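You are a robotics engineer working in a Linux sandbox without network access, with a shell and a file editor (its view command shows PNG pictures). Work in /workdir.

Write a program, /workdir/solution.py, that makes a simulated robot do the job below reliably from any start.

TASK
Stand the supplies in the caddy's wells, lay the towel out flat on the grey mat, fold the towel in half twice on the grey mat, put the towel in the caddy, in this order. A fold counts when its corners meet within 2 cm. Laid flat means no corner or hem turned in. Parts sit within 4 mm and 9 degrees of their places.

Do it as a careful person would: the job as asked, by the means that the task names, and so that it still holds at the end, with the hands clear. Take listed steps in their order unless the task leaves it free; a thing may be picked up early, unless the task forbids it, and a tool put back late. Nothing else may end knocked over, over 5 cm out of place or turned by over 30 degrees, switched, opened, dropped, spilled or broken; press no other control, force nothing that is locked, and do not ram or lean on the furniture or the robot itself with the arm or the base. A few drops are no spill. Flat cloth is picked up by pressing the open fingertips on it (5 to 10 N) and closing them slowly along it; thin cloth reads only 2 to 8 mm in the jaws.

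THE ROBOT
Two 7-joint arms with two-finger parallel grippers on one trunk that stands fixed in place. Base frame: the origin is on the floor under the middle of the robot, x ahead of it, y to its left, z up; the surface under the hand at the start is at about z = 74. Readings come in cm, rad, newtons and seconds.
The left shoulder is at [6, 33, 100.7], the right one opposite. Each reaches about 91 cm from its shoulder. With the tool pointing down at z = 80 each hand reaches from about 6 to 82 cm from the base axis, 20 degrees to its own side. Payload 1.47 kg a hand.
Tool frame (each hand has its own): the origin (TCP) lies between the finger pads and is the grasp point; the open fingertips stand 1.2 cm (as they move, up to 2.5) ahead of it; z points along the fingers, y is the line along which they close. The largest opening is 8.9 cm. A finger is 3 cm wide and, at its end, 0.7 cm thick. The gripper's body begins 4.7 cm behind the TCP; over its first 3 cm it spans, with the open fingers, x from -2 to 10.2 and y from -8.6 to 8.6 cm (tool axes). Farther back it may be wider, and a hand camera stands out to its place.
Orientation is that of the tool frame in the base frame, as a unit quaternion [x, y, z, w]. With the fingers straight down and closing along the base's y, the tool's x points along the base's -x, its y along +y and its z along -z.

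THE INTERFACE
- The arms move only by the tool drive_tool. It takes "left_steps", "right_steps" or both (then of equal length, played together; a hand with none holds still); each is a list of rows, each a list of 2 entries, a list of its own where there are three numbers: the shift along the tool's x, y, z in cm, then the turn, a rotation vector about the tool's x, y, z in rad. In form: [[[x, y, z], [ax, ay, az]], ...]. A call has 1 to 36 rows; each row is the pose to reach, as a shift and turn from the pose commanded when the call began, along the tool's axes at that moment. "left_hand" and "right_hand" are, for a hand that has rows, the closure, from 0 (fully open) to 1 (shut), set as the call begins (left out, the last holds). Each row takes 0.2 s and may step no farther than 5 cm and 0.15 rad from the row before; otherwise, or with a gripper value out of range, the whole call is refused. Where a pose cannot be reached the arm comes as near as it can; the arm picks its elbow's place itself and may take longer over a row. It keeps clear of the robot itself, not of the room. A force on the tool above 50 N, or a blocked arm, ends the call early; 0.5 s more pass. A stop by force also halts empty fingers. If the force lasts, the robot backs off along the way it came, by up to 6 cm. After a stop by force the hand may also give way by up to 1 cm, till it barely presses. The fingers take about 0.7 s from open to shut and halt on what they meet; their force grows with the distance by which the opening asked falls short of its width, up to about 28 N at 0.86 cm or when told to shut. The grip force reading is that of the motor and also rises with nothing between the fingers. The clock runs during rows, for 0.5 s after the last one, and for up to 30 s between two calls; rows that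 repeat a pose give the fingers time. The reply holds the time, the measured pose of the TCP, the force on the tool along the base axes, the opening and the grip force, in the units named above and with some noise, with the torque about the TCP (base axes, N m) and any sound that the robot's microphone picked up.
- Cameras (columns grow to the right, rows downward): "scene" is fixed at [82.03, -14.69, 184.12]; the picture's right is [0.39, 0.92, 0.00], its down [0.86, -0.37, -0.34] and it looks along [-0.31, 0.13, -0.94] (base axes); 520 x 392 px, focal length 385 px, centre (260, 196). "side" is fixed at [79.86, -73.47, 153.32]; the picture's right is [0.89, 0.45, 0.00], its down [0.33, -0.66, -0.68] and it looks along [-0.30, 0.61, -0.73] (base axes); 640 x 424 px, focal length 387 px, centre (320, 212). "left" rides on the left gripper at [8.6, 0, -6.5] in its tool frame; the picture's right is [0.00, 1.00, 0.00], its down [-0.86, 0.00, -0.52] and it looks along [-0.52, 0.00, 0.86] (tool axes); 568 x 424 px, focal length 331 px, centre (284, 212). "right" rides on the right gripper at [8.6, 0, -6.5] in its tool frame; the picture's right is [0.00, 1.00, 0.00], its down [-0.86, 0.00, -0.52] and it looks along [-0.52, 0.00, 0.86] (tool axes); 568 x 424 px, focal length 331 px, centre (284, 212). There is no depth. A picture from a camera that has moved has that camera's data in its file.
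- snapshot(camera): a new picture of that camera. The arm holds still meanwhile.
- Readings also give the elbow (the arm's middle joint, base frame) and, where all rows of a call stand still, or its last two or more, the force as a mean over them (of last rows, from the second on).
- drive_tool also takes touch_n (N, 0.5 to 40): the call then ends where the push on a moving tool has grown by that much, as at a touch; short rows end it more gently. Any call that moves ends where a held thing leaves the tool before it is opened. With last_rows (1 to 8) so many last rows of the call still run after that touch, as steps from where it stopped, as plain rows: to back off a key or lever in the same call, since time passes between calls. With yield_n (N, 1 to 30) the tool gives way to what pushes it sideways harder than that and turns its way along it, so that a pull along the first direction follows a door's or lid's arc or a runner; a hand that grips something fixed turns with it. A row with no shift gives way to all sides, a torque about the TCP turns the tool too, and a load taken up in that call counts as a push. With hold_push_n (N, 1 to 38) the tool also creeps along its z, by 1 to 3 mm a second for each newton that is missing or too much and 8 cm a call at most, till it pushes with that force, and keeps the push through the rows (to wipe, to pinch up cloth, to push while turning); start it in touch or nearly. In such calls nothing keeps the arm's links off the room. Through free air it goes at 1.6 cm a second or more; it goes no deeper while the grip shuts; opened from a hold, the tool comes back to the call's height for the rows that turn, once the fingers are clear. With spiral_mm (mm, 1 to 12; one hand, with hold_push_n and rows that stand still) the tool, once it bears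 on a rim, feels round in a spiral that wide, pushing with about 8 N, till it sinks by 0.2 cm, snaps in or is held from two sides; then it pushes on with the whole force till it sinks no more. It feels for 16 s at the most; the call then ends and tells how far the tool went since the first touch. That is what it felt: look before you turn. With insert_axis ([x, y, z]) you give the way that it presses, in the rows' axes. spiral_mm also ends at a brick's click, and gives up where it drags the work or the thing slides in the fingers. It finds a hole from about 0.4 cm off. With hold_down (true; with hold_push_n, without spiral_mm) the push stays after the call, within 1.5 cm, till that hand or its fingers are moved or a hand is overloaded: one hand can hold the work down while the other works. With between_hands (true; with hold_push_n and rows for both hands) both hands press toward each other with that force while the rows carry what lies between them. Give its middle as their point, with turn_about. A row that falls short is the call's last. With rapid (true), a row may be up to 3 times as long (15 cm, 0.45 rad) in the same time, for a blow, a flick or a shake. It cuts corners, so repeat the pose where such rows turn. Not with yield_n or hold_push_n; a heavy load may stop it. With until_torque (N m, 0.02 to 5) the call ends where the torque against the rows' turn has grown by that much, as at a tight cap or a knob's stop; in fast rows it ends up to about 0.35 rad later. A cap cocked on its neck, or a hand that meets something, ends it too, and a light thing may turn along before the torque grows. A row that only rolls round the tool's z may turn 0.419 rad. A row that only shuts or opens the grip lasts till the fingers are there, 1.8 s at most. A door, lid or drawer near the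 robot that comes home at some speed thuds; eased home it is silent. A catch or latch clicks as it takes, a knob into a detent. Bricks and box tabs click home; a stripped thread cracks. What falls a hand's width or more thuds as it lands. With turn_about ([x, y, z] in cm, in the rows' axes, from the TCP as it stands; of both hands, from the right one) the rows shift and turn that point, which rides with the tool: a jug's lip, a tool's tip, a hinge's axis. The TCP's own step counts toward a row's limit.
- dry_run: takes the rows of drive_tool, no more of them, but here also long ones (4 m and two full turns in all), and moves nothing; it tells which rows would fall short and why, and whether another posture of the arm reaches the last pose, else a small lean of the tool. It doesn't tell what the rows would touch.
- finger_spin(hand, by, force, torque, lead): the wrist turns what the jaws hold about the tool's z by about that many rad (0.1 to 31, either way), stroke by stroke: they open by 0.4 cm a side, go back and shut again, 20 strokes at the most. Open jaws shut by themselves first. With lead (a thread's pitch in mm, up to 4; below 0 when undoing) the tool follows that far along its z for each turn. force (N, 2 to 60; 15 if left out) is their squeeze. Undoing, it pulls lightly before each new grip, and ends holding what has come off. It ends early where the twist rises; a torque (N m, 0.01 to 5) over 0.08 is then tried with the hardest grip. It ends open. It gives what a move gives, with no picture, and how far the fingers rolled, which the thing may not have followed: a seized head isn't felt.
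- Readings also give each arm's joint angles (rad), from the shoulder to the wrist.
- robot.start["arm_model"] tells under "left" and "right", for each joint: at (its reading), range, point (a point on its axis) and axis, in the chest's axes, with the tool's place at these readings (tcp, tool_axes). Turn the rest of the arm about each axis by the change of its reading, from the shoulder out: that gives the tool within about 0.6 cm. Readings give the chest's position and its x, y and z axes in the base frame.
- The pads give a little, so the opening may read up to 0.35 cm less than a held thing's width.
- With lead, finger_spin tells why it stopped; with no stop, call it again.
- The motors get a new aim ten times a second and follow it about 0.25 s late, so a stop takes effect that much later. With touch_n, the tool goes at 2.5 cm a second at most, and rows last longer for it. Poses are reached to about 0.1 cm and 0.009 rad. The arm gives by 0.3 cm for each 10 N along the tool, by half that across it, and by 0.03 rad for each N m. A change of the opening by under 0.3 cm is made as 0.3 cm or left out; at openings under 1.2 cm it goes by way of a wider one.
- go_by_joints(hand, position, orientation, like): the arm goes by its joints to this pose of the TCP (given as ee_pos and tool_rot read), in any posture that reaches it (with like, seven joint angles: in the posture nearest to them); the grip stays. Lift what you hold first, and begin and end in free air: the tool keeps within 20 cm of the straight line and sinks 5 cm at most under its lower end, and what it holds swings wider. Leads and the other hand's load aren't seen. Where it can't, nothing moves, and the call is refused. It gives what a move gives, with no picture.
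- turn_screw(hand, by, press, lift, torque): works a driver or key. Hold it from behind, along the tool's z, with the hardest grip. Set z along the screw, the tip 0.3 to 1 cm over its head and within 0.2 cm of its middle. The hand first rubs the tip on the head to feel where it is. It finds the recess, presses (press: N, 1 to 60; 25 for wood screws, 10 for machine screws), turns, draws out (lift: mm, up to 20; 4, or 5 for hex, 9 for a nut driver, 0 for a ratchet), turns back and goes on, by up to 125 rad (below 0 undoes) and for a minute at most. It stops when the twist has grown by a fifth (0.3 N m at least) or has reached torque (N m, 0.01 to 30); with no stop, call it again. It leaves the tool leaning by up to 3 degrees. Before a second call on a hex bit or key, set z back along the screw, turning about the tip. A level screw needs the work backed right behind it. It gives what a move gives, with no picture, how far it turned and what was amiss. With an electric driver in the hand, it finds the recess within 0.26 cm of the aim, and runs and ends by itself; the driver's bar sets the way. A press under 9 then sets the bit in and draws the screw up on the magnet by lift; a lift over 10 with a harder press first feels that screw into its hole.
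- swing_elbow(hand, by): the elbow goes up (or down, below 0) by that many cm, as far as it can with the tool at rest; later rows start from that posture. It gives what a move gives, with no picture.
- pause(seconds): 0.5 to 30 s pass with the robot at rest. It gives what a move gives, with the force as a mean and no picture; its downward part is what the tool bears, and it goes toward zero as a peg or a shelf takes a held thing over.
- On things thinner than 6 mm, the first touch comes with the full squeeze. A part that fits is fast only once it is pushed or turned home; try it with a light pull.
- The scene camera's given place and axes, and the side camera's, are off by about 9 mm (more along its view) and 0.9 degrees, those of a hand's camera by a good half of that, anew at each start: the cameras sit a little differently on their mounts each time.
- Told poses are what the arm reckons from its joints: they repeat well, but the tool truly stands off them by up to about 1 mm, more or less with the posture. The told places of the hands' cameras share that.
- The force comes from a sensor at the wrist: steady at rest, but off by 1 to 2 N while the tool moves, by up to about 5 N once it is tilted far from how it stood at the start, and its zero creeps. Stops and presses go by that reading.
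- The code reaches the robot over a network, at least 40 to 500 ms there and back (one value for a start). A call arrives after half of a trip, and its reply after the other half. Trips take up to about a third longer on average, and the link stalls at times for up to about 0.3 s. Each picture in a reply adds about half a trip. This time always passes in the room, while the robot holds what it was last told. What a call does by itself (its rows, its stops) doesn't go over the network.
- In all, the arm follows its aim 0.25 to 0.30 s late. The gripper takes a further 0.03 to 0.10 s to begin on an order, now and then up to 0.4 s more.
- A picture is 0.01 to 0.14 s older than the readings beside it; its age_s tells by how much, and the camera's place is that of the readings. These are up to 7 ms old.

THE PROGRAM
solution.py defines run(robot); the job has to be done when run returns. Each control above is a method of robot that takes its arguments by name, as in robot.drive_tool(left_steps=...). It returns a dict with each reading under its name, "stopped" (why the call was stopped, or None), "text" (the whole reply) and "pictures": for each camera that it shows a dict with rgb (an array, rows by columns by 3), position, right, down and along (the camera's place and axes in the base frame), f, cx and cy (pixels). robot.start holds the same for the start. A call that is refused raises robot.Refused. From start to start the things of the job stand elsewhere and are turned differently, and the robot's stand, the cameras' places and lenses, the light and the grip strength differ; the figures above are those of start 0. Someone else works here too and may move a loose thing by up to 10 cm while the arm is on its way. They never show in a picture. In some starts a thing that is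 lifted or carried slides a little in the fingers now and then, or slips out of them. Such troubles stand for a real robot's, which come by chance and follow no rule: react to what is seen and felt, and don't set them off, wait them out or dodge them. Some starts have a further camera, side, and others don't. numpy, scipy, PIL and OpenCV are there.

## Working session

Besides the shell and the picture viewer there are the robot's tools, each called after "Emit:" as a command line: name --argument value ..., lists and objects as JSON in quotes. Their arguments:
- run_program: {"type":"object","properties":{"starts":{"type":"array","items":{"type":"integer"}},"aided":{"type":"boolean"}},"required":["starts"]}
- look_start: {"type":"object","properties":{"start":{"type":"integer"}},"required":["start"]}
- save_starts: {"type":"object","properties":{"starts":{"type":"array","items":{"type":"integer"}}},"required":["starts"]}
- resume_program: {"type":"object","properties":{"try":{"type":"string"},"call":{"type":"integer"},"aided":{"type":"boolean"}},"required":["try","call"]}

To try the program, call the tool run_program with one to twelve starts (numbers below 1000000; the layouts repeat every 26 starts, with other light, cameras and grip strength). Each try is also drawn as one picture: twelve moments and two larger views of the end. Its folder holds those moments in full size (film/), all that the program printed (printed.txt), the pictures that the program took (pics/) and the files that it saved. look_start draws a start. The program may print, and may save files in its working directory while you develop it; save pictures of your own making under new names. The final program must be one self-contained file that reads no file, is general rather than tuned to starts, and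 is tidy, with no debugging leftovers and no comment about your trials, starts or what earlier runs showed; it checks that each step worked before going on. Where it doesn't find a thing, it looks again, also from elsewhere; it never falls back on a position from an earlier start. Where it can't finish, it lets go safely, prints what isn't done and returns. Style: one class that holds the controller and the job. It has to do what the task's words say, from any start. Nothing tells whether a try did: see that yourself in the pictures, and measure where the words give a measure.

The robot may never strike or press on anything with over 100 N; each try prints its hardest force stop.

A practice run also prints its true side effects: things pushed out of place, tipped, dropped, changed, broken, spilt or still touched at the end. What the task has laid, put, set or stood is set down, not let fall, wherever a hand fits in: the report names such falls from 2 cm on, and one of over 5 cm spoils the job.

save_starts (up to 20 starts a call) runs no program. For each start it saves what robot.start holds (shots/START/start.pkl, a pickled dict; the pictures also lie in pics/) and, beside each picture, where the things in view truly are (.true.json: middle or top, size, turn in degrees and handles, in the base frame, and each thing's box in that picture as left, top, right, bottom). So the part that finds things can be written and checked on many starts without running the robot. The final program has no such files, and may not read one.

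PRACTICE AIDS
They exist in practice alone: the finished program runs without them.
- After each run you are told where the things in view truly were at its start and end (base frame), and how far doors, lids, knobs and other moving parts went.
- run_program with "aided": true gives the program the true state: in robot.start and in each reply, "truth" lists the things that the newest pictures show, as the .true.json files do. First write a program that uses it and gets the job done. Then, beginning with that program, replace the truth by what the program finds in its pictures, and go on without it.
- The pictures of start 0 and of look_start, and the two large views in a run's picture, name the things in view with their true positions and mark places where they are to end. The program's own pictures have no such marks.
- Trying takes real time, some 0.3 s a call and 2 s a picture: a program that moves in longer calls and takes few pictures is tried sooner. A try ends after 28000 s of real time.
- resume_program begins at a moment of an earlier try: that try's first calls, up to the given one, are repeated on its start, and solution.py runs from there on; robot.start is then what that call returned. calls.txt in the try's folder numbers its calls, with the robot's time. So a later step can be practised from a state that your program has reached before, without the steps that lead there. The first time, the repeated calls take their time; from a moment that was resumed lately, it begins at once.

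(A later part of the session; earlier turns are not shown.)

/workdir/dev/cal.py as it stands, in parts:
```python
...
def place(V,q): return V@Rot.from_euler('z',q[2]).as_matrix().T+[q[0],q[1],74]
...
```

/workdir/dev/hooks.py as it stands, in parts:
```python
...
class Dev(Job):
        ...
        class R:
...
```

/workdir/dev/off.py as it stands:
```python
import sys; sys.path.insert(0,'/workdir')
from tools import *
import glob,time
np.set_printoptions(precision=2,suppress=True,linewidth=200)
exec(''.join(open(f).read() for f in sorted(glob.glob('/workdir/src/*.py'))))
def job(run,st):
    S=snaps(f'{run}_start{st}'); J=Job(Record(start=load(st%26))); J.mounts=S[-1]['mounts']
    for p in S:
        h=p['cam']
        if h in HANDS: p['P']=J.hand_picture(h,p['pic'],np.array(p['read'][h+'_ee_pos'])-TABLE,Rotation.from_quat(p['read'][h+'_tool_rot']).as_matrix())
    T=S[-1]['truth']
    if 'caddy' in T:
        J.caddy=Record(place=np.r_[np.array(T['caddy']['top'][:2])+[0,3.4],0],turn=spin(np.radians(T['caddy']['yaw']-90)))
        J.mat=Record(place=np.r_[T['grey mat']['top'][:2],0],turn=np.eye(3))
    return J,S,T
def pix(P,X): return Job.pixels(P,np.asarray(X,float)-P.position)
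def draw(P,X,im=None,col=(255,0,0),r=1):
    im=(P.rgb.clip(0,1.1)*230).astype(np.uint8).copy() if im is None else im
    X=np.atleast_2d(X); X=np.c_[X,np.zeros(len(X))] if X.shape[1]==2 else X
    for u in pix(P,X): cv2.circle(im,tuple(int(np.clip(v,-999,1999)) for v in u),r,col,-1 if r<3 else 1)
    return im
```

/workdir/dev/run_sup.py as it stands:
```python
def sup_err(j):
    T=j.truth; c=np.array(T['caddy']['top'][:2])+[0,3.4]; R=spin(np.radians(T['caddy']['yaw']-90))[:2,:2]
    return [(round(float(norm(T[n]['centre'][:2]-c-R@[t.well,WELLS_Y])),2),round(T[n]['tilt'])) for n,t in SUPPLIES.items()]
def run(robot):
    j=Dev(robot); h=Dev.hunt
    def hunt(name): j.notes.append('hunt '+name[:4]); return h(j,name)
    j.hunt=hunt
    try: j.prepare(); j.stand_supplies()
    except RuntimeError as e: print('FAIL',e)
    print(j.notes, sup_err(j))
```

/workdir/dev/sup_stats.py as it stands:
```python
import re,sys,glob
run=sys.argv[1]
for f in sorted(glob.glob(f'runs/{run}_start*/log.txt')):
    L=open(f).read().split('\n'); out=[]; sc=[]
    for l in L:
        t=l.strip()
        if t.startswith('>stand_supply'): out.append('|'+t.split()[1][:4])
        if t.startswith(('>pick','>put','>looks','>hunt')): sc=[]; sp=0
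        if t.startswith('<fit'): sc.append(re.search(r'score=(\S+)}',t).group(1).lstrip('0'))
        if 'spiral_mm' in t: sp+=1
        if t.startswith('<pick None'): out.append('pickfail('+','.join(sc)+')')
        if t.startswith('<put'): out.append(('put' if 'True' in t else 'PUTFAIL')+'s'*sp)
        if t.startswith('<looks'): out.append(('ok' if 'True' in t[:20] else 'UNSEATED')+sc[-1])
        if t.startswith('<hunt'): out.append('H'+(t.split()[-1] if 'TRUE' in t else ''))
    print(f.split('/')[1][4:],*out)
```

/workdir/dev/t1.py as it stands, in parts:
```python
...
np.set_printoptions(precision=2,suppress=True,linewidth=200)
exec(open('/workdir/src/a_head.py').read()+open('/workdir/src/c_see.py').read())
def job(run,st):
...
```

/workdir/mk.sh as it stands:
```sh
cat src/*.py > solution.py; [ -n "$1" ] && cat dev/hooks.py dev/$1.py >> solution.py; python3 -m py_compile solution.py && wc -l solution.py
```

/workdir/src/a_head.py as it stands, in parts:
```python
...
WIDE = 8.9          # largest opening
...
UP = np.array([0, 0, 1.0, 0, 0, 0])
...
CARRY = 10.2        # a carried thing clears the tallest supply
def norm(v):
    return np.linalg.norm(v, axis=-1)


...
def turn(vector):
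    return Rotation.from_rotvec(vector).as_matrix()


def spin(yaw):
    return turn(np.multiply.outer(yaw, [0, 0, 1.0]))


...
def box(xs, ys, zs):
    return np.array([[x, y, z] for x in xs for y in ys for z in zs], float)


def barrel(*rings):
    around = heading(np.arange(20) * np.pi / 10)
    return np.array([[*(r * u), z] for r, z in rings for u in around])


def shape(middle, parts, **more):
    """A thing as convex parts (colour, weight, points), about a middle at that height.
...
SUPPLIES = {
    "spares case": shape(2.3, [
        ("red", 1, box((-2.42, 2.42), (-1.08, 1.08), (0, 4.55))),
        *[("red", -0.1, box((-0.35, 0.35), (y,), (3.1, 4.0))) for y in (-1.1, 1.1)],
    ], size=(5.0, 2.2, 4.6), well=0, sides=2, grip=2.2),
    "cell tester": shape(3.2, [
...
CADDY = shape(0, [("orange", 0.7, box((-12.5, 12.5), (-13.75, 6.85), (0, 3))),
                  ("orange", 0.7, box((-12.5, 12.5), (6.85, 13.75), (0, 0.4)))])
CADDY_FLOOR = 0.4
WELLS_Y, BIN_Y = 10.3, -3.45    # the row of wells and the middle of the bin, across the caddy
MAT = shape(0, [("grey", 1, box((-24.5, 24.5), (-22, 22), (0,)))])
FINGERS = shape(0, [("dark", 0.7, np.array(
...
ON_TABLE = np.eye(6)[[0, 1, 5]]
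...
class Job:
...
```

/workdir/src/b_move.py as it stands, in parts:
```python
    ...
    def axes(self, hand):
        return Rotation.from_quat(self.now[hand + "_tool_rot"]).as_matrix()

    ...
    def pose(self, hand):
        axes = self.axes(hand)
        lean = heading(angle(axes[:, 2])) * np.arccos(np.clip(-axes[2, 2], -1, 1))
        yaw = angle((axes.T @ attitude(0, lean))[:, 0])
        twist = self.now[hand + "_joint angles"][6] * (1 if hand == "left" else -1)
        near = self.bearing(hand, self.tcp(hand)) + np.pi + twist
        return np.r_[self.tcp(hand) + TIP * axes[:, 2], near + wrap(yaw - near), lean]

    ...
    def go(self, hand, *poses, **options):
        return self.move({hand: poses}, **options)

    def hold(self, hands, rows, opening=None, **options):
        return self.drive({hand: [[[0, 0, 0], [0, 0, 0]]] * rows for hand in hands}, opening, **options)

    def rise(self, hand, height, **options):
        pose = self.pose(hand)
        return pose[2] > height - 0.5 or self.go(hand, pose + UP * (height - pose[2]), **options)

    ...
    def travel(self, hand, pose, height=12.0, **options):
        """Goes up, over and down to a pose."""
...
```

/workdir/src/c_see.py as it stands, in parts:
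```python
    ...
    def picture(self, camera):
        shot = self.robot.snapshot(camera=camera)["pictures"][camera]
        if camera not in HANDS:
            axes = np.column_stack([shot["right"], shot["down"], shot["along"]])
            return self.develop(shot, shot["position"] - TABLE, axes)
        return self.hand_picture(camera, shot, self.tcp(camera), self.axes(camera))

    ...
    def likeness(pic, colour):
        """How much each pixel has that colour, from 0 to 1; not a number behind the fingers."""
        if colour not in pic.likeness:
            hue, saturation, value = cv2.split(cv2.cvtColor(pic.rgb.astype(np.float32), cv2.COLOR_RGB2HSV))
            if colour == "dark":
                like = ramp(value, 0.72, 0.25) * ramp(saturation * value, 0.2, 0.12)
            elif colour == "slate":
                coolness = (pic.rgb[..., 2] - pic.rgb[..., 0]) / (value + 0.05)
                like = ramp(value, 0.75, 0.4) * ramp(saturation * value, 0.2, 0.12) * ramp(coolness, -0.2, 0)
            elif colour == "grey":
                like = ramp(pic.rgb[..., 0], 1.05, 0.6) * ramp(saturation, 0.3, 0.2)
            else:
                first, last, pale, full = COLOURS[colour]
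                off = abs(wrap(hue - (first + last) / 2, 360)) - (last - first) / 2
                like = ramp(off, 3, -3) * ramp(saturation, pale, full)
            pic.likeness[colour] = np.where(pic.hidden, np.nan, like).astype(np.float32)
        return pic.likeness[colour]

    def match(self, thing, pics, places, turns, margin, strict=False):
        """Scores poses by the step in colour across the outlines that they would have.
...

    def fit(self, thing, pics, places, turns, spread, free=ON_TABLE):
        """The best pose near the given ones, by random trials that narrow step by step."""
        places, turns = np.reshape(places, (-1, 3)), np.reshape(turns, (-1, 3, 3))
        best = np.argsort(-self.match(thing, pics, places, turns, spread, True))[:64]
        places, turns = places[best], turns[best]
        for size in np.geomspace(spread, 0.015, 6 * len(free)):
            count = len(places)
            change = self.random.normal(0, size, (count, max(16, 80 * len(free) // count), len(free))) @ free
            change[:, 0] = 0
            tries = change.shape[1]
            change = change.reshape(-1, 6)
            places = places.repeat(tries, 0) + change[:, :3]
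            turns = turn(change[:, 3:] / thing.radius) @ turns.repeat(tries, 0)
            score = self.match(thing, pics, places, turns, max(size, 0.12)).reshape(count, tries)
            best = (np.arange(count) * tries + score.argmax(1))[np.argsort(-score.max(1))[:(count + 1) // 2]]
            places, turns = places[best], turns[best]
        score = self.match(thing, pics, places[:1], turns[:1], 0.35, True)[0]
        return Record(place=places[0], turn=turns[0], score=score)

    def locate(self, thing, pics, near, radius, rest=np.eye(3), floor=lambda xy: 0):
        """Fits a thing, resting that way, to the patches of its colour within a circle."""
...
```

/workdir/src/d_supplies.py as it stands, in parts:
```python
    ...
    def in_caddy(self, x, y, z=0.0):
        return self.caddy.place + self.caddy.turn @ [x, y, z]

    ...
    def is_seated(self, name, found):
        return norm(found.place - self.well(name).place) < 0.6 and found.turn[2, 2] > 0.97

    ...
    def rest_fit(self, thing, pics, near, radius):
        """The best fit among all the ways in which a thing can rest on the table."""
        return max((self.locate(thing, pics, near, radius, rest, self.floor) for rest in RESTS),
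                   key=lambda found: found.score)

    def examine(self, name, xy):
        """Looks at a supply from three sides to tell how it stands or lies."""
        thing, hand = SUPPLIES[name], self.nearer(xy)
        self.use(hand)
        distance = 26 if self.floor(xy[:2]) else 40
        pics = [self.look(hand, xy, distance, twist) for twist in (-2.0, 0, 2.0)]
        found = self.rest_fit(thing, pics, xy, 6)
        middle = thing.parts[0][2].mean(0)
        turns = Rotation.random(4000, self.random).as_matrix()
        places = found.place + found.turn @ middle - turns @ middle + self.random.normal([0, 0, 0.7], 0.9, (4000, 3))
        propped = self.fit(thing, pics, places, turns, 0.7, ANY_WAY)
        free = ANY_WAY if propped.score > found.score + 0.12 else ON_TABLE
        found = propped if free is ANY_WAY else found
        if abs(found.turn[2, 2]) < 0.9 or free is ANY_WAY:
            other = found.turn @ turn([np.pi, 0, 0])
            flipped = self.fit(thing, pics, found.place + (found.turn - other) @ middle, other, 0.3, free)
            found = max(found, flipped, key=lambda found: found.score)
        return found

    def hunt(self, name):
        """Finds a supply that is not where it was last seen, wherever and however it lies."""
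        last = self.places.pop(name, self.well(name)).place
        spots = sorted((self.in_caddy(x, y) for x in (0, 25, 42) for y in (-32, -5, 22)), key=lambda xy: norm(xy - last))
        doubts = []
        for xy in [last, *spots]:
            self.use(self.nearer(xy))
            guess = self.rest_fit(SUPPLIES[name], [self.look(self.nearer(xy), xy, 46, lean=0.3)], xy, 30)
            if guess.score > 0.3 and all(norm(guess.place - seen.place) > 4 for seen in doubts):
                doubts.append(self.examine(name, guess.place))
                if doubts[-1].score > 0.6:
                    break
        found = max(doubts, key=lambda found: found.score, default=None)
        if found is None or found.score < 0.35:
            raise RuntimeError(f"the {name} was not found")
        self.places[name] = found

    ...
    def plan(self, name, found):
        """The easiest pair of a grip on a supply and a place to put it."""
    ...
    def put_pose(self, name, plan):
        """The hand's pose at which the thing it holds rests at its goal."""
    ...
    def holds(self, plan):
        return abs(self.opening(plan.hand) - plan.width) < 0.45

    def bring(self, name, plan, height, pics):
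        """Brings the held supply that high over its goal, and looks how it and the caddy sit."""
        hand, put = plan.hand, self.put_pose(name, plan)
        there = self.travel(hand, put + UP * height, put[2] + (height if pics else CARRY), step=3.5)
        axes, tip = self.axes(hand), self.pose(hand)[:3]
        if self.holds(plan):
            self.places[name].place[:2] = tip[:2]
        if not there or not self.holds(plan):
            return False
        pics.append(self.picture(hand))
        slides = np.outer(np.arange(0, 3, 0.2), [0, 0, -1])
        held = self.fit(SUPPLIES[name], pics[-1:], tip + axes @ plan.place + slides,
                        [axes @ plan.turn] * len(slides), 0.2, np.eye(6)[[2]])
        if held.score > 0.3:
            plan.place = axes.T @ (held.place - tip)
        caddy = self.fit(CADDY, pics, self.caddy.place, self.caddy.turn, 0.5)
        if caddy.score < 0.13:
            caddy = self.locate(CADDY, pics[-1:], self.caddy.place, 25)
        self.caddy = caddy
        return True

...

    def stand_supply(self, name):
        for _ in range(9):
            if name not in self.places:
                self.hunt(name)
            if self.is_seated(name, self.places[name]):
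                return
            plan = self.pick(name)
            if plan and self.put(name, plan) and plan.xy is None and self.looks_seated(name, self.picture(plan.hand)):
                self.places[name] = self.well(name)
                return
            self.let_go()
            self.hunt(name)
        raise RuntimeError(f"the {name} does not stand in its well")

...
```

View /workdir/v/a.png

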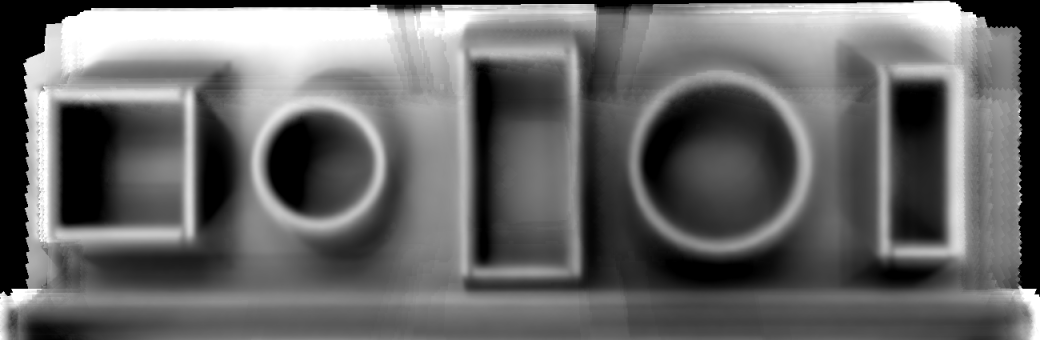

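```bash
cd /workdir && python3 - <<'E'
p='src/a_head.py'; s=open(p).read()
s=s.replace('''WELLS_Y, BIN_Y = 10.3, -3.45    # the row of wells and the middle of the bin, across the caddy
''','''WELLS_Y, BIN_Y = 10.45, -3.45   # the row of wells and the middle of the bin, across the caddy
RIMS = shape(0, [("bright", weight, [supply.well, WELLS_Y, 2.2] + (
    barrel((half[0], 0)) if supply.sides > 4 else box((-half[1], half[1]), (-half[0], half[0]), (0,))))
    for supply in SUPPLIES.values() for weight, wall in ((1, 0.4), (-1, 0.1))
    for half in [np.array(supply.size) / 2 + wall]])
''')
open(p,'w').write(s)
p='src/c_see.py'; s=open(p).read()
s=s.replace('''            elif colour == "grey":
''','''            elif colour == "bright":
                like = np.where(Job.likeness(pic, "orange") > 0.7, pic.rgb[..., 1], np.nan)
            elif colour == "grey":
''')
open(p,'w').write(s)
E
cat > dev/t10.py <<'E'
exec(open('/workdir/dev/off.py').read())
E0=[];E1={}
for st in (22,19,2,6,24,13,0,17):
    J,S,T=job('015',st); B=[p for p in S if 'bring' in p['tag']]; out=[]
    for a,b in list(zip(B,B[1:])):
        if not (a['read']['t']<b['read']['t']<a['read']['t']+6) or a['cam']!=b['cam']: continue
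        T=b['truth']; R=spin(np.radians(T['caddy']['yaw']-90)); c=np.r_[T['caddy']['top'][:2],0]+R@[0,3.4,0]
        tip=np.array(b['read'][b['cam']+'_ee_pos']); w=np.round(((tip-c)@R)[0]/5)*5
        if ((tip-c)@R)[1]<5 or T['caddy']['yaw']!=90: continue
        P=[a['P'],b['P']]; f=J.fit(CADDY,P,c,R,.5); err=lambda f:(f.place+f.turn@[w,WELLS_Y,0]-c-R@[w,WELLS_Y,0])[:2]
        E0.append(err(f))
        for k,(PP,sp) in enumerate(((P,.15),(P[1:],.15))):
            g=J.fit(RIMS,PP,f.place,f.turn,sp); E1.setdefault(k,[]).append(err(g))
        out.append(np.r_[E1[0][-1],g.score])
    print(st,*out)
for e in [E0,*E1.values()]: print(np.mean(e,0),np.std(e,0),np.abs(e).max(0))
E
time python3 dev/t10.py
```

```text
22 [ 0.01 -0.06  0.28] [-0.07  0.08  0.19] [-0.05 -0.06  0.18] [0.14 0.07 0.03] [ 0.14  0.07 -0.  ]
19 [0.01 0.03 0.39] [-0.03  0.11  0.16] [0.03 0.07 0.16] [0.03 0.11 0.01]
2 [-0.04  0.05  0.35] [-0.03  0.19  0.22] [-0.1   0.11  0.14] [0.01 0.12 0.04] [ 0.05  0.17 -0.03]
6 [-0.03 -0.03  0.71] [0.09 0.07 0.23]
24 [-0.02 -0.08  0.67] [ 0.01 -0.04  0.22] [-0.1  -0.16  0.21] [0.09 0.08 0.19] [-0.07  0.03 -0.01]
13 [-0.12  0.09  0.59]
0 [-0.01 -0.07  0.4 ] [-0.03 -0.06  0.15] [-0.1  -0.07  0.18] [ 0.1   0.15 -0.03] [ 0.01  0.06 -0.  ] [-0.01  0.05  0.02]
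17 [-0.12  0.09  0.66] [-0.1   0.08  0.11] [-0.12  0.1   0.18]
[ 0.   -0.06] [0.07 0.1 ] [0.17 0.32]
[-0.01  0.04] [0.07 0.08] [0.14 0.19]
[-0.01  0.03] [0.09 0.11] [0.28 0.4 ]
real	1m50.109s
user	1m47.349s
sys	0m2.512s
```

```bash
cd /workdir && awk '/>stand_supply shaft/,/<put False/' runs/015_start0/log.txt | grep -v '>fit\|plan' | sed 's/ q \[[^]]*\]//' | cut -c1-150 | sed -n 9,32p; echo; for s in 17 25; do grep -B8 '<put False' runs/015_start$s/log.txt | grep 'drive\|<put' | sed 's/ q \[[^]]*\]//' | cut -c1-130; done
```

```text
   drive r n=11 t=238 o=4.60>4.64 [28.44 35.38  9.6   3.66  0.09  0.07] F [0.4 0.  0.2] 
   SNAP 37 right stand_supply/pick wall=433 
  <fit {place=[28.37 35.41  2.8 ] turn=(yaw150 z[0. 0. 1.]) score=0.90}
   drive r n=9 t=243 o=None>4.64 [28.44 35.47  2.85  3.66  0.08  0.04] F [0.4 0.1 0.2] touch_n 
   drive r n=2 t=244 o=2.30>2.55 [28.44 35.48  2.86  3.66  0.08  0.05] F [0.4 0.2 0.2] 
   drive r n=2 t=246 o=0>2.55 [28.44 35.48  2.87  3.66  0.08  0.05] F [0.4 0.  0.2] 
 <pick {hand=right grip=[28.42 35.45  2.83  3.67  0.08  0.04] width=2.60 xy=None lean=0.09 yaw=3.14 place=[-0.06 -0.    0.05] turn=(yaw-120 z[ 0.09  0
 >put shaft oiler {hand=right grip=[28.42 35.45  2.83  3.67  0.08  0.04] width=2.60 xy=None lean=0.09 yaw=3.14 place=[-0.06 -0.    0.05] turn=(yaw-120
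   drive r n=12 t=249 o=None>2.55 [34.53 24.03 12.43  3.15  0.08 -0.  ] F [ 0.4  0.1 -0.3] 
   SNAP 38 right put/bring wall=451 
  <fit {place=[34.48 24.03 12.47] turn=(yaw121 z[0.01 0.   1.  ]) score=0.66}
  <fit {place=[40.68 14.24  0.  ] turn=(yaw0 z[0. 0. 1.]) score=0.18}
   drive r n=5 t=251 o=None>2.55 [35.7  24.53  6.73  3.15  0.09  0.01] F [ 0.5  0.2 -0.2] 
   SNAP 39 right put/bring wall=456 
  <fit {place=[35.64 24.52  6.77] turn=(yaw120 z[-0.   -0.01  1.  ]) score=0.59}
  <fit {place=[40.68 14.24  0.  ] turn=(yaw0 z[0. 0. 1.]) score=0.18}
   drive r n=15 t=254 o=None>2.55 [35.73 24.56  5.06  3.15  0.09 -0.  ] F [0.5 0.2 0.5] touch_n stopped in row 9 (right hand): the force on the tool c
   drive r n=2 t=271 o=None>2.55 [35.26 24.91  5.07  3.14  0.09 -0.  ] F [ 0.3 -1.8  7.3] hold_push_n spiral_mm insert_axis 
   drive r n=7 t=273 o=None>2.55 [35.6  24.48 11.82  3.14  0.09 -0.  ] F [ 0.4  0.1 -0.2] 
   SNAP 40 right put/bring wall=509 
  <fit {place=[35.55 24.48 11.87] turn=(yaw120 z[-0.  0.  1.]) score=0.66}
  <fit {place=[41.67 14.14  0.  ] turn=(yaw-0 z[0. 0. 1.]) score=0.17}
   drive r n=5 t=275 o=None>2.55 [36.75 24.48  6.75  3.14  0.09  0.  ] F [ 0.3  0.2 -0.1] 
   SNAP 41 right put/bring wall=513 

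   drive l n=7 t=198 o=None>5.02 [29.88 69.68  3.06  4.73 -0.01  0.  ] F [-0.4 -0.1  0.2] touch_n 
   drive l n=2 t=200 o=2.70>3.0 [29.87 69.67  3.06  4.73 -0.01  0.  ] F [-0.4 -0.1  0.2] 
   drive l n=2 t=201 o=0>3.0 [29.87 69.67  3.07  4.73 -0.01  0.  ] F [-0.5 -0.1  0.4] 
   drive l n=7 t=203 o=None>0.0 [29.47 69.01 12.29  4.72  0.01  0.  ] F [-0.5  0.  -0.1] stopped in row 6 (left hand): the held th
 <put False TRUE [35.3, 75.9, 75.7] -9.0 91
   drive r n=7 t=133 o=None>5.01 [48.62  0.59  2.73  3.37 -0.   -0.  ] F [-0.1  0.2  0.1] touch_n 
   drive r n=2 t=135 o=2.70>3.0 [48.62  0.58  2.72  3.37 -0.   -0.  ] F [-0.1  0.4  0.1] 
   drive r n=2 t=136 o=0>3.0 [48.62  0.58  2.72  3.37 -0.   -0.  ] F [-0.1  0.3  0.1] 
   drive r n=18 t=139 o=None>1.95 [39.2  -7.15 13.2   4.27  0.    0.  ] F [-0.2  0.4 -0.2] stopped in row 12 (right hand): the hel
 <put False TRUE [39.1, -4.2, 77.3] 47.0 19
   drive r n=7 t=366 o=None>5.01 [ 34.87 -10.02   3.11   3.15   0.     0.  ] F [-0.4  0.4 -0.2] touch_n 
   drive r n=2 t=367 o=2.70>3.0 [ 34.86 -10.     3.11   3.15   0.     0.  ] F [-0.1  0.3 -0.1] 
   drive r n=2 t=368 o=0>3.0 [ 34.86 -10.     3.12   3.15   0.     0.  ] F [-0.2  0.5 -0.2] 
   drive r n=18 t=370 o=None>0.0 [ 34.71 -10.05  13.26   3.55  -0.     0.  ] F [-0.3  0.5 -0.3] stopped in row 7 (right hand): the
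 <put False TRUE [36.7, -10.4, 77.7] -7.0 90
   drive r n=7 t=526 o=None>5.01 [ 44.33 -26.08   3.09   3.11  -0.    -0.  ] F [-0.3  0.7 -0.2] touch_n 
   drive r n=2 t=528 o=2.70>3.0 [ 44.33 -26.09   3.09   3.11  -0.     0.  ] F [-0.2  0.6 -0.6] 
   drive r n=2 t=529 o=0>3.0 [ 44.33 -26.09   3.1    3.11  -0.     0.  ] F [-0.2  0.6 -0.1] 
   drive r n=18 t=531 o=None>0.0 [ 40.15 -19.26  13.33   3.81   0.01  -0.  ] F [-0.2  0.5 -0.3] stopped in row 9 (right hand): the
 <put False TRUE [41.8, -21.8, 77.2] 114.0 0
```

```bash
cd /workdir && python3 - <<'E'
import re
p='src/a_head.py'; s=open(p).read()
s=s[:s.index('RIMS = shape')]+s[s.index('MAT = shape'):]
s=s.replace("WELLS_Y, BIN_Y = 10.45, -3.45 ","WELLS_Y, BIN_Y = 10.5, -3.4   ")
open(p,'w').write(s)
p='src/c_see.py'; s=open(p).read()
s=s.replace('''            elif colour == "bright":
                like = np.where(Job.likeness(pic, "orange") > 0.7, pic.rgb[..., 1], np.nan)
''','')
s=s.replace('''    def fit(self, thing, pics, places, turns, spread, free=ON_TABLE):
        """The best pose near the given ones, by random trials that narrow step by step."""
        places, turns = np.reshape(places, (-1, 3)), np.reshape(turns, (-1, 3, 3))
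''','''    def fit(self, thing, pics, places, turns, spread, free=ON_TABLE, anchor=0.0):
        """The best pose near the given ones, by random trials that narrow step by step.

        An anchor keeps the first pose in whatever respect the pictures tell nothing.
        """
        places, turns = np.reshape(places, (-1, 3)), np.reshape(turns, (-1, 3, 3))
        first, facing = places[0], turns[0, :, 0]
''')
s=s.replace('''            score = self.match(thing, pics, places, turns, max(size, 0.12)).reshape(count, tries)
''','''            strayed = abs(places - first).sum(1) + 0.5 * thing.radius * norm(turns[..., 0] - facing)
            score = (self.match(thing, pics, places, turns, max(size, 0.12)) - anchor * strayed).reshape(count, tries)
''')
open(p,'w').write(s)
p='src/d_supplies.py'; s=open(p).read()
a=s.index('    def bring('); b=s.index('    def stand_supply(')
s=s[:a]+'''    def follow_caddy(self, pics):
        """Keeps track of the caddy, which slides at a light push."""
        found = self.fit(CADDY, pics, self.caddy.place, self.caddy.turn, 0.5, anchor=0.03)
        anew = self.locate(CADDY, pics, self.caddy.place, 25) if found.score < 0.2 else found
        self.caddy = anew if anew.score > found.score + 0.15 else found

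    def bring(self, name, plan, height, pics):
        """Brings the held supply that high over its goal, and looks where the caddy is."""
        hand, put = plan.hand, self.put_pose(name, plan)
        there = self.travel(hand, put + UP * height, put[2] + height, step=3.5)
        self.places[name].place[:2] = self.pose(hand)[:2]
        if not there or not self.holds(plan):
            return False
        pics.append(self.picture(hand))
        self.follow_caddy(pics)
        return True

    def put(self, name, plan):
        """Sets the held supply down at its goal; tells whether it came to rest there."""
        hand, pics = plan.hand, []
        if not all(self.bring(name, plan, height, pics) for height in (CARRY, 4.5)):
            return False
        put, down = self.put_pose(name, plan), (-self.axes(hand)[2]).tolist()
        self.go(hand, *[put + UP * 3.5] * 3, put - UP * 0.7, step=0.35, touch_n=2.5)
        touch = self.pose(hand)[2]
        if plan.xy is None and touch > put[2] + 0.3:
            feel = dict(spiral_mm=4) if touch > put[2] + RIM - 0.4 else {}
            self.hold([hand], 3, hold_push_n=6, insert_axis=down, **feel)
            if self.pose(hand)[2] > max(put[2] + RIM, touch - 0.8) - 0.4:
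                plan.xy = self.in_caddy(0, BIN_Y)
                return self.put(name, plan)
        self.hold([hand], 2, plan.width + 1)
        self.go(hand, self.pose(hand) + UP * 3, self.pose(hand) + UP * 8, step=2.5)
        return True

    def looks_seated(self, name, hand):
        self.rise(hand, 18, opening=WIDE, settle=2)
        pic = self.picture(hand)
        self.follow_caddy([pic])
        well = self.well(name)
        found = self.fit(SUPPLIES[name], [pic], well.place, well.turn, 0.2, np.eye(6)[:2])
        return found.score > 0.45 and self.is_seated(name, found)

'''+s[b:]
s=s.replace("self.looks_seated(name, self.picture(plan.hand))","self.looks_seated(name, plan.hand)")
s=s.replace('''        found = max(doubts, key''','''        found = max(doubts, key''')
s=s.replace('''        found = self.rest_fit(thing, pics, xy, 6)
''','''        if norm(xy[:2] - self.caddy.place[:2]) < 15:
            self.follow_caddy(pics)
        found = self.rest_fit(thing, pics, xy, 6)
''')
s=s.replace("for _ in range(9):\n            if name not in","for _ in range(14):\n            if name not in")
open(p,'w').write(s)
p='src/a_head.py'; s=open(p).read()
s=s.replace("CADDY_FLOOR = 0.4\n","CADDY_FLOOR = 0.4\nRIM = 1.8                       # the wells' depth\n")
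open(p,'w').write(s)
E
sed -i 's/c=np.array(T\[.caddy.\]\[.top.\]\[:2\])+\[0,3.4\]; R=\(.*\)$/R=\1; c=np.array(T["caddy"]["top"][:2])+R@[0,3.4]/' dev/run_sup.py; sed -i 's/sup_err(j))$/max(sup_err(j)))/' dev/run_sup.py; sh mk.sh run_sup; cat dev/run_sup.py | head -3
```

```text
813 solution.py
def sup_err(j):
    T=j.truth; R=spin(np.radians(T['caddy']['yaw']-90))[:2,:2]; c=np.array(T["caddy"]["top"][:2])+R@[0,3.4]
    return [(round(float(norm(T[n]['centre'][:2]-c-R@[t.well,WELLS_Y])),2),round(T[n]['tilt'])) for n,t in SUPPLIES.items()]
```

Emit:
run_program --starts '[0,5,13,17,20,25]' --aided true

```text
start 0: the program ran to its end; ended at 242 s after 112 calls; force stops 0; side effects: none; picture: runs/016_start0/film.png
truly, at the start (base frame, cm): receiver battery middle [64.0, 25.1, 76.8], turned 75.0 degrees; shaft oiler middle [28.4, 35.4, 78.1], turned 17.0 degrees; spares case middle [64.1, 32.2, 76.3], turned 20.0 degrees; grease pot middle [38.4, 31.7, 76.3], turned -125.0 degrees; cell tester middle [39.4, 38.0, 77.2], turned 135.0 degrees; towel middle [72.2, 8.9, 76.3], its own corners [[72.8, 16.6, 74.3], [65.0, 8.6, 74.4], [67.0, -4.0, 74.5], [77.6, 17.6, 76.1]], 23% lying open; grey mat top [49.0, -24.2, 74.0], turned 90.0 degrees; caddy top [39.5, 10.4, 74.4], turned 90.0 degrees; pond caddy middle [39.5, 13.8, 75.5], turned -90.0 degrees; knurled nut middle [33.5, 51.0, 74.9], turned -90.0 degrees; scrap tray middle [50.5, 51.0, 75.5], turned -90.0 degrees; chipped propeller middle [33.5, 58.0, 75.3], turned -90.0 degrees
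truly, at the end (base frame, cm): receiver battery middle [29.6, 24.1, 77.2], turned 91.0 degrees; shaft oiler middle [34.7, 24.2, 78.5], turned -13.0 degrees; spares case middle [39.8, 24.0, 76.7], turned -90.0 degrees; grease pot middle [44.7, 24.1, 76.7], turned -95.0 degrees; cell tester middle [49.8, 24.0, 77.6], turned 90.0 degrees; towel middle [72.2, 8.9, 76.3], its own corners [[72.8, 16.6, 74.3], [65.0, 8.6, 74.4], [67.0, -4.0, 74.5], [77.6, 17.6, 76.1]], 23% lying open; grey mat top [49.0, -24.2, 74.0], turned 90.0 degrees; caddy top [39.7, 10.2, 74.4], turned 90.0 degrees; pond caddy middle [39.7, 13.6, 75.5], turned -90.0 degrees; knurled nut middle [33.5, 51.0, 74.9], turned -90.0 degrees; scrap tray middle [50.5, 51.0, 75.5], turned -90.0 degrees; chipped propeller middle [33.5, 58.0, 75.3], turned -90.0 degrees; knurled nut middle [33.5, 65.0, 74.9], turned -90.0 degrees; spinner nut middle [33.5, 71.0, 75.2], turned -90.0 degrees
[] (0.14, 0)

start 5: the program ran to its end; ended at 283 s after 127 calls; force stops 0; side effects: none; picture: runs/016_start5/film.png
truly, at the start (base frame, cm): receiver battery middle [66.0, 37.4, 76.8], turned -122.0 degrees; shaft oiler middle [55.4, 36.6, 78.1], turned -3.0 degrees; spares case middle [75.8, 36.1, 76.3], turned -61.0 degrees; grease pot middle [38.9, 42.7, 76.3], turned -134.0 degrees; cell tester middle [58.3, 46.6, 77.2], turned -137.0 degrees; towel middle [66.3, 13.8, 76.4], its own corners [[70.7, 19.5, 74.3], [59.7, 17.2, 74.4], [55.3, 4.7, 74.6], [74.3, 19.0, 75.9]], 23% lying open; grey mat top [49.0, -14.2, 74.0], turned 90.0 degrees; caddy top [39.5, 20.4, 74.4], turned 90.0 degrees; pond caddy middle [39.5, 23.8, 75.5], turned -90.0 degrees; knurled nut middle [33.5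, 61.0, 74.9], turned -90.0 degrees; scrap tray middle [50.5, 61.0, 75.5], turned -90.0 degrees
truly, at the end (base frame, cm): receiver battery middle [29.5, 34.6, 77.2], turned -90.0 degrees; shaft oiler middle [34.5, 34.5, 78.5], turned -3.0 degrees; spares case middle [39.5, 34.5, 76.7], turned 89.0 degrees; grease pot middle [44.5, 34.4, 76.7], turned -163.0 degrees; cell tester middle [49.5, 34.3, 77.6], turned -90.0 degrees; towel middle [66.3, 13.8, 76.4], its own corners [[70.7, 19.5, 74.3], [59.7, 17.2, 74.4], [55.3, 4.7, 74.6], [74.3, 19.0, 75.9]], 23% lying open; grey mat top [49.0, -14.2, 74.0], turned 90.0 degrees; caddy top [39.3, 20.6, 74.4], turned 89.0 degrees; pond caddy middle [39.3, 24.0, 75.5], turned -91.0 degrees; knurled nut middle [33.5, 61.0, 74.9], turned -90.0 degrees; scrap tray middle [50.5, 61.0, 75.5], turned -90.0 degrees; teal t-shirt middle [47.6, -48.2, 76.6], its own corners (two of the hem, then the upper outer ends) [[42.5, -58.5, 74.2], [40.8, -41.2, 74.7], [46.5, -44.1, 74.1], [47.2, -52.8, 74.1]], the middle of its top edge [48.9, -41.3, 75.1], 22% lying open; folded teal t-shirt middle [45.0, -74.7, 77.1], turned -89.0 degrees
['hunt spar'] (0.1, 0)

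start 13: the program ran to its end; ended at 227 s after 112 calls; force stops 0; side effects: none; picture: runs/016_start13/film.png
truly, at the start (base frame, cm): receiver battery middle [73.6, 62.5, 76.8], turned -60.0 degrees; shaft oiler middle [46.2, 71.8, 78.1], turned 27.0 degrees; spares case middle [64.6, 73.1, 76.3], turned -6.0 degrees; grease pot middle [30.2, 72.4, 76.3], turned 103.0 degrees; cell tester middle [59.6, 66.3, 77.2], turned -99.0 degrees; towel middle [71.0, 46.9, 76.4], its own corners [[73.5, 54.3, 74.3], [63.8, 48.2, 74.4], [63.7, 35.4, 74.4], [78.1, 54.2, 76.5]], 23% lying open; grey mat top [49.0, 15.8, 74.0], turned 90.0 degrees; caddy top [39.5, 50.4, 74.4], turned 90.0 degrees; teal t-shirt middle [47.6, -18.2, 76.6], its own corners (two of the hem, then the upper outer ends) [[42.5, -28.5, 74.2], [40.8, -11.2, 74.7], [46.5, -14.1, 74.1], [47.2, -22.8, 74.1]], the middle of its top edge [48.9, -11.3, 75.1], 22% lying open; knurled nut middle [33.5, 91.0, 74.9], turned -90.0 degrees; pond caddy middle [39.5, 53.8, 75.5], turned -90.0 degrees
truly, at the end (base frame, cm): receiver battery middle [29.5, 64.7, 77.2], turned -2.0 degrees; shaft oiler middle [34.5, 64.5, 78.5], turned -5.0 degrees; spares case middle [39.5, 64.5, 76.7], turned 88.0 degrees; grease pot middle [44.4, 64.4, 76.7], turned 42.0 degrees; cell tester middle [49.4, 64.3, 77.6], turned -92.0 degrees; towel middle [71.0, 46.9, 76.4], its own corners [[73.5, 54.3, 74.3], [63.8, 48.2, 74.4], [63.7, 35.4, 74.4], [78.1, 54.2, 76.5]], 23% lying open; grey mat top [49.0, 15.8, 74.0], turned 90.0 degrees; caddy top [39.1, 50.6, 74.4], turned 89.0 degrees; pond caddy middle [39.2, 54.0, 75.5], turned -91.0 degrees; knurled nut middle [33.5, 91.0, 74.9], turned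 -90.0 degrees; scrap tray middle [50.5, 91.0, 75.5], turned -90.0 degrees; chipped propeller middle [33.5, 98.0, 75.3], turned -90.0 degrees; folded teal t-shirt middle [45.0, -44.7, 77.1], turned -89.0 degrees; folded teal t-shirt middle [46.0, -44.3, 75.0], turned -91.0 degrees
[] (0.18, 0)

start 17: the program ran to its end; ended at 230 s after 112 calls; force stops 0; side effects: none; picture: runs/016_start17/film.png
truly, at the start (base frame, cm): receiver battery middle [34.8, 77.3, 76.8], turned -58.0 degrees; shaft oiler middle [25.4, 77.6, 78.1], turned 58.0 degrees; spares case middle [27.4, 84.1, 76.3], turned -122.0 degrees; grease pot middle [44.6, 78.5, 76.3], turned 81.0 degrees; cell tester middle [76.6, 65.1, 77.2], turned -142.0 degrees; towel middle [71.1, 51.2, 76.3], its own corners [[68.9, 59.3, 74.3], [64.1, 48.9, 74.4], [70.7, 37.2, 74.4], [74.1, 61.2, 76.2]], 23% lying open; grey mat top [49.0, 20.8, 74.0], turned 90.0 degrees; caddy top [39.5, 55.4, 74.4], turned 90.0 degrees; teal t-shirt middle [47.6, -13.2, 76.6], its own corners (two of the hem, then the upper outer ends) [[42.5, -23.5, 74.2], [40.8, -6.2, 74.7], [46.5, -9.1, 74.1], [47.2, -17.8, 74.1]], the middle of its top edge [48.9, -6.3, 75.1], 22% lying open
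truly, at the end (base frame, cm): receiver battery middle [29.4, 69.4, 77.2], turned 1.0 degrees; shaft oiler middle [34.5, 69.3, 78.5], turned -2.0 degrees; spares case middle [39.5, 69.4, 76.7], turned -90.0 degrees; grease pot middle [44.5, 69.4, 76.7], turned 51.0 degrees; cell tester middle [49.5, 69.4, 77.6], turned -90.0 degrees; towel middle [71.1, 51.2, 76.3], its own corners [[68.9, 59.3, 74.3], [64.1, 48.9, 74.4], [70.7, 37.2, 74.4], [74.1, 61.2, 76.2]], 23% lying open; grey mat top [49.0, 20.8, 74.0], turned 90.0 degrees; caddy top [39.4, 55.5, 74.4], turned 90.0 degrees; pond caddy middle [39.4, 58.9, 75.5], turned -90.0 degrees; knurled nut middle [33.5, 96.0, 74.9], turned -90.0 degrees; scrap tray middle [50.5, 96.0, 75.5], turned -90.0 degrees; chipped propeller middle [33.5, 103.0, 75.3], turned -90.0 degrees; folded teal t-shirt middle [45.0, -39.7, 77.1], turned -89.0 degrees; folded teal t-shirt middle [46.0, -39.3, 75.0], turned -91.0 degrees
[] (0.14, 0)

start 20: the program ran to its end; ended at 198 s after 111 calls; force stops 0; side effects: none; picture: runs/016_start20/film.png
truly, at the start (base frame, cm): receiver battery middle [62.4, 5.2, 76.8], turned 92.0 degrees; shaft oiler middle [29.1, 2.7, 78.1], turned -62.0 degrees; spares case middle [55.0, 3.0, 76.3], turned -164.0 degrees; grease pot middle [39.8, 5.1, 76.3], turned 91.0 degrees; cell tester middle [46.9, 2.3, 77.2], turned 133.0 degrees; towel middle [68.8, -21.1, 76.4], its own corners [[70.8, -13.6, 74.3], [61.6, -20.3, 74.5], [61.8, -33.4, 74.6], [75.1, -13.4, 76.4]], 22% lying open; grey mat top [49.0, -54.2, 74.0], turned 90.0 degrees; caddy top [39.5, -19.6, 74.4], turned 90.0 degrees; pond caddy middle [39.5, -16.2, 75.5], turned -90.0 degrees; scrap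 tray middle [50.5, 21.0, 75.5], turned -90.0 degrees; knurled nut middle [33.5, 21.0, 74.9], turned -90.0 degrees; chipped propeller middle [33.5, 28.0, 75.3], turned -90.0 degrees
truly, at the end (base frame, cm): receiver battery middle [29.6, -5.7, 77.2], turned 180.0 degrees; shaft oiler middle [34.5, -5.7, 78.5], turned -122.0 degrees; spares case middle [39.6, -5.7, 76.7], turned -89.0 degrees; grease pot middle [44.6, -5.7, 76.7], turned 61.0 degrees; cell tester middle [49.6, -5.8, 77.6], turned -90.0 degrees; towel middle [68.8, -21.1, 76.4], its own corners [[70.8, -13.6, 74.3], [61.6, -20.3, 74.5], [61.8, -33.4, 74.6], [75.1, -13.4, 76.4]], 22% lying open; grey mat top [49.0, -54.2, 74.0], turned 90.0 degrees; caddy top [39.5, -19.6, 74.4], turned 90.0 degrees; pond caddy middle [39.5, -16.2, 75.5], turned -90.0 degrees; knurled nut middle [33.5, 21.0, 74.9], turned -90.0 degrees; scrap tray middle [50.5, 21.0, 75.5], turned -90.0 degrees; propeller nozzle middle [36.5, 54.0, 75.8], turned -90.0 degrees; chipped propeller middle [33.5, 28.0, 75.3], turned -90.0 degrees; spinner nut middle [33.5, 41.0, 75.2], turned -90.0 degrees; knurled nut middle [33.5, 35.0, 74.9], turned -90.0 degrees
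[] (0.14, 0)

start 25: the program ran to its end; ended at 190 s after 109 calls; force stops 0; side effects: none; picture: runs/016_start25/film.png
truly, at the start (base frame, cm): receiver battery middle [48.6, 0.6, 76.8], turned 14.0 degrees; shaft oiler middle [37.5, 3.7, 78.1], turned -2.0 degrees; spares case middle [66.7, -1.1, 76.3], turned 2.0 degrees; grease pot middle [79.6, -7.2, 76.3], turned -75.0 degrees; cell tester middle [33.1, -1.5, 77.2], turned -175.0 degrees; towel middle [73.2, -25.7, 76.4], its own corners [[74.4, -18.1, 74.3], [66.1, -25.5, 74.4], [66.8, -38.0, 74.5], [79.1, -17.0, 76.7]], 23% lying open; grey mat top [54.0, -59.2, 74.0], turned 90.0 degrees; caddy top [44.5, -24.6, 74.4], turned 90.0 degrees; propeller nozzle middle [41.5, 49.0, 75.8], turned -90.0 degrees; spinner nut middle [38.5, 36.0, 75.2], turned -90.0 degrees; knurled nut middle [38.5, 30.0, 74.9], turned -90.0 degrees; pond caddy middle [44.5, -21.2, 75.5], turned -90.0 degrees; chipped propeller middle [38.5, 23.0, 75.3], turned -90.0 degrees
truly, at the end (base frame, cm): receiver battery middle [34.6, -10.7, 77.2], turned 0.0 degrees; shaft oiler middle [39.6, -10.8, 78.5], turned -2.0 degrees; spares case middle [44.6, -10.8, 76.7], turned 90.0 degrees; grease pot middle [49.6, -10.8, 76.7], turned -135.0 degrees; cell tester middle [54.6, -10.8, 77.6], turned -90.0 degrees; towel middle [73.2, -25.7, 76.4], its own corners [[74.4, -18.1, 74.3], [66.1, -25.5, 74.4], [66.8, -38.0, 74.5], [79.1, -17.0, 76.7]], 23% lying open; grey mat top [54.0, -59.2, 74.0], turned 90.0 degrees; caddy top [44.5, -24.7, 74.4], turned 90.0 degrees; pond caddy middle [44.5, -21.3, 75.5], turned -90.0 degrees; knurled nut middle [38.5, 16.0, 74.9], turned -90.0 degrees; scrap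 tray middle [55.5, 16.0, 75.5], turned -90.0 degrees; chipped propeller middle [38.5, 23.0, 75.3], turned -90.0 degrees; propeller nozzle middle [41.5, 49.0, 75.8], turned -90.0 degrees; spinner nut middle [38.5, 36.0, 75.2], turned -90.0 degrees
[] (0.14, 0)
```

```bash
cd /workdir && python3 dev/sup_stats.py 016
```

```text
start0 |spar put ok.88 |cell puts ok.66 |rece puts ok.64 |grea put ok.80 |shaf put ok.83
start13 |spar puts ok1.00 |cell put ok.71 |rece puts ok.71 |grea put ok.79 |shaf puts ok.81
start17 |spar put ok1.00 |cell put ok.78 |rece puts ok.78 |grea puts ok.77 |shaf puts ok.81
start20 |spar put ok.98 |cell put ok.70 |rece put ok.77 |grea put ok.80 |shaf put ok.77
start25 |spar put ok1.00 |cell put ok.69 |rece put ok.76 |grea put ok.69 |shaf puts ok.80
start5 |spar H0 puts ok1.00 |cell put ok.69 |rece puts ok.75 |grea puts ok.82 |shaf puts ok.80
```

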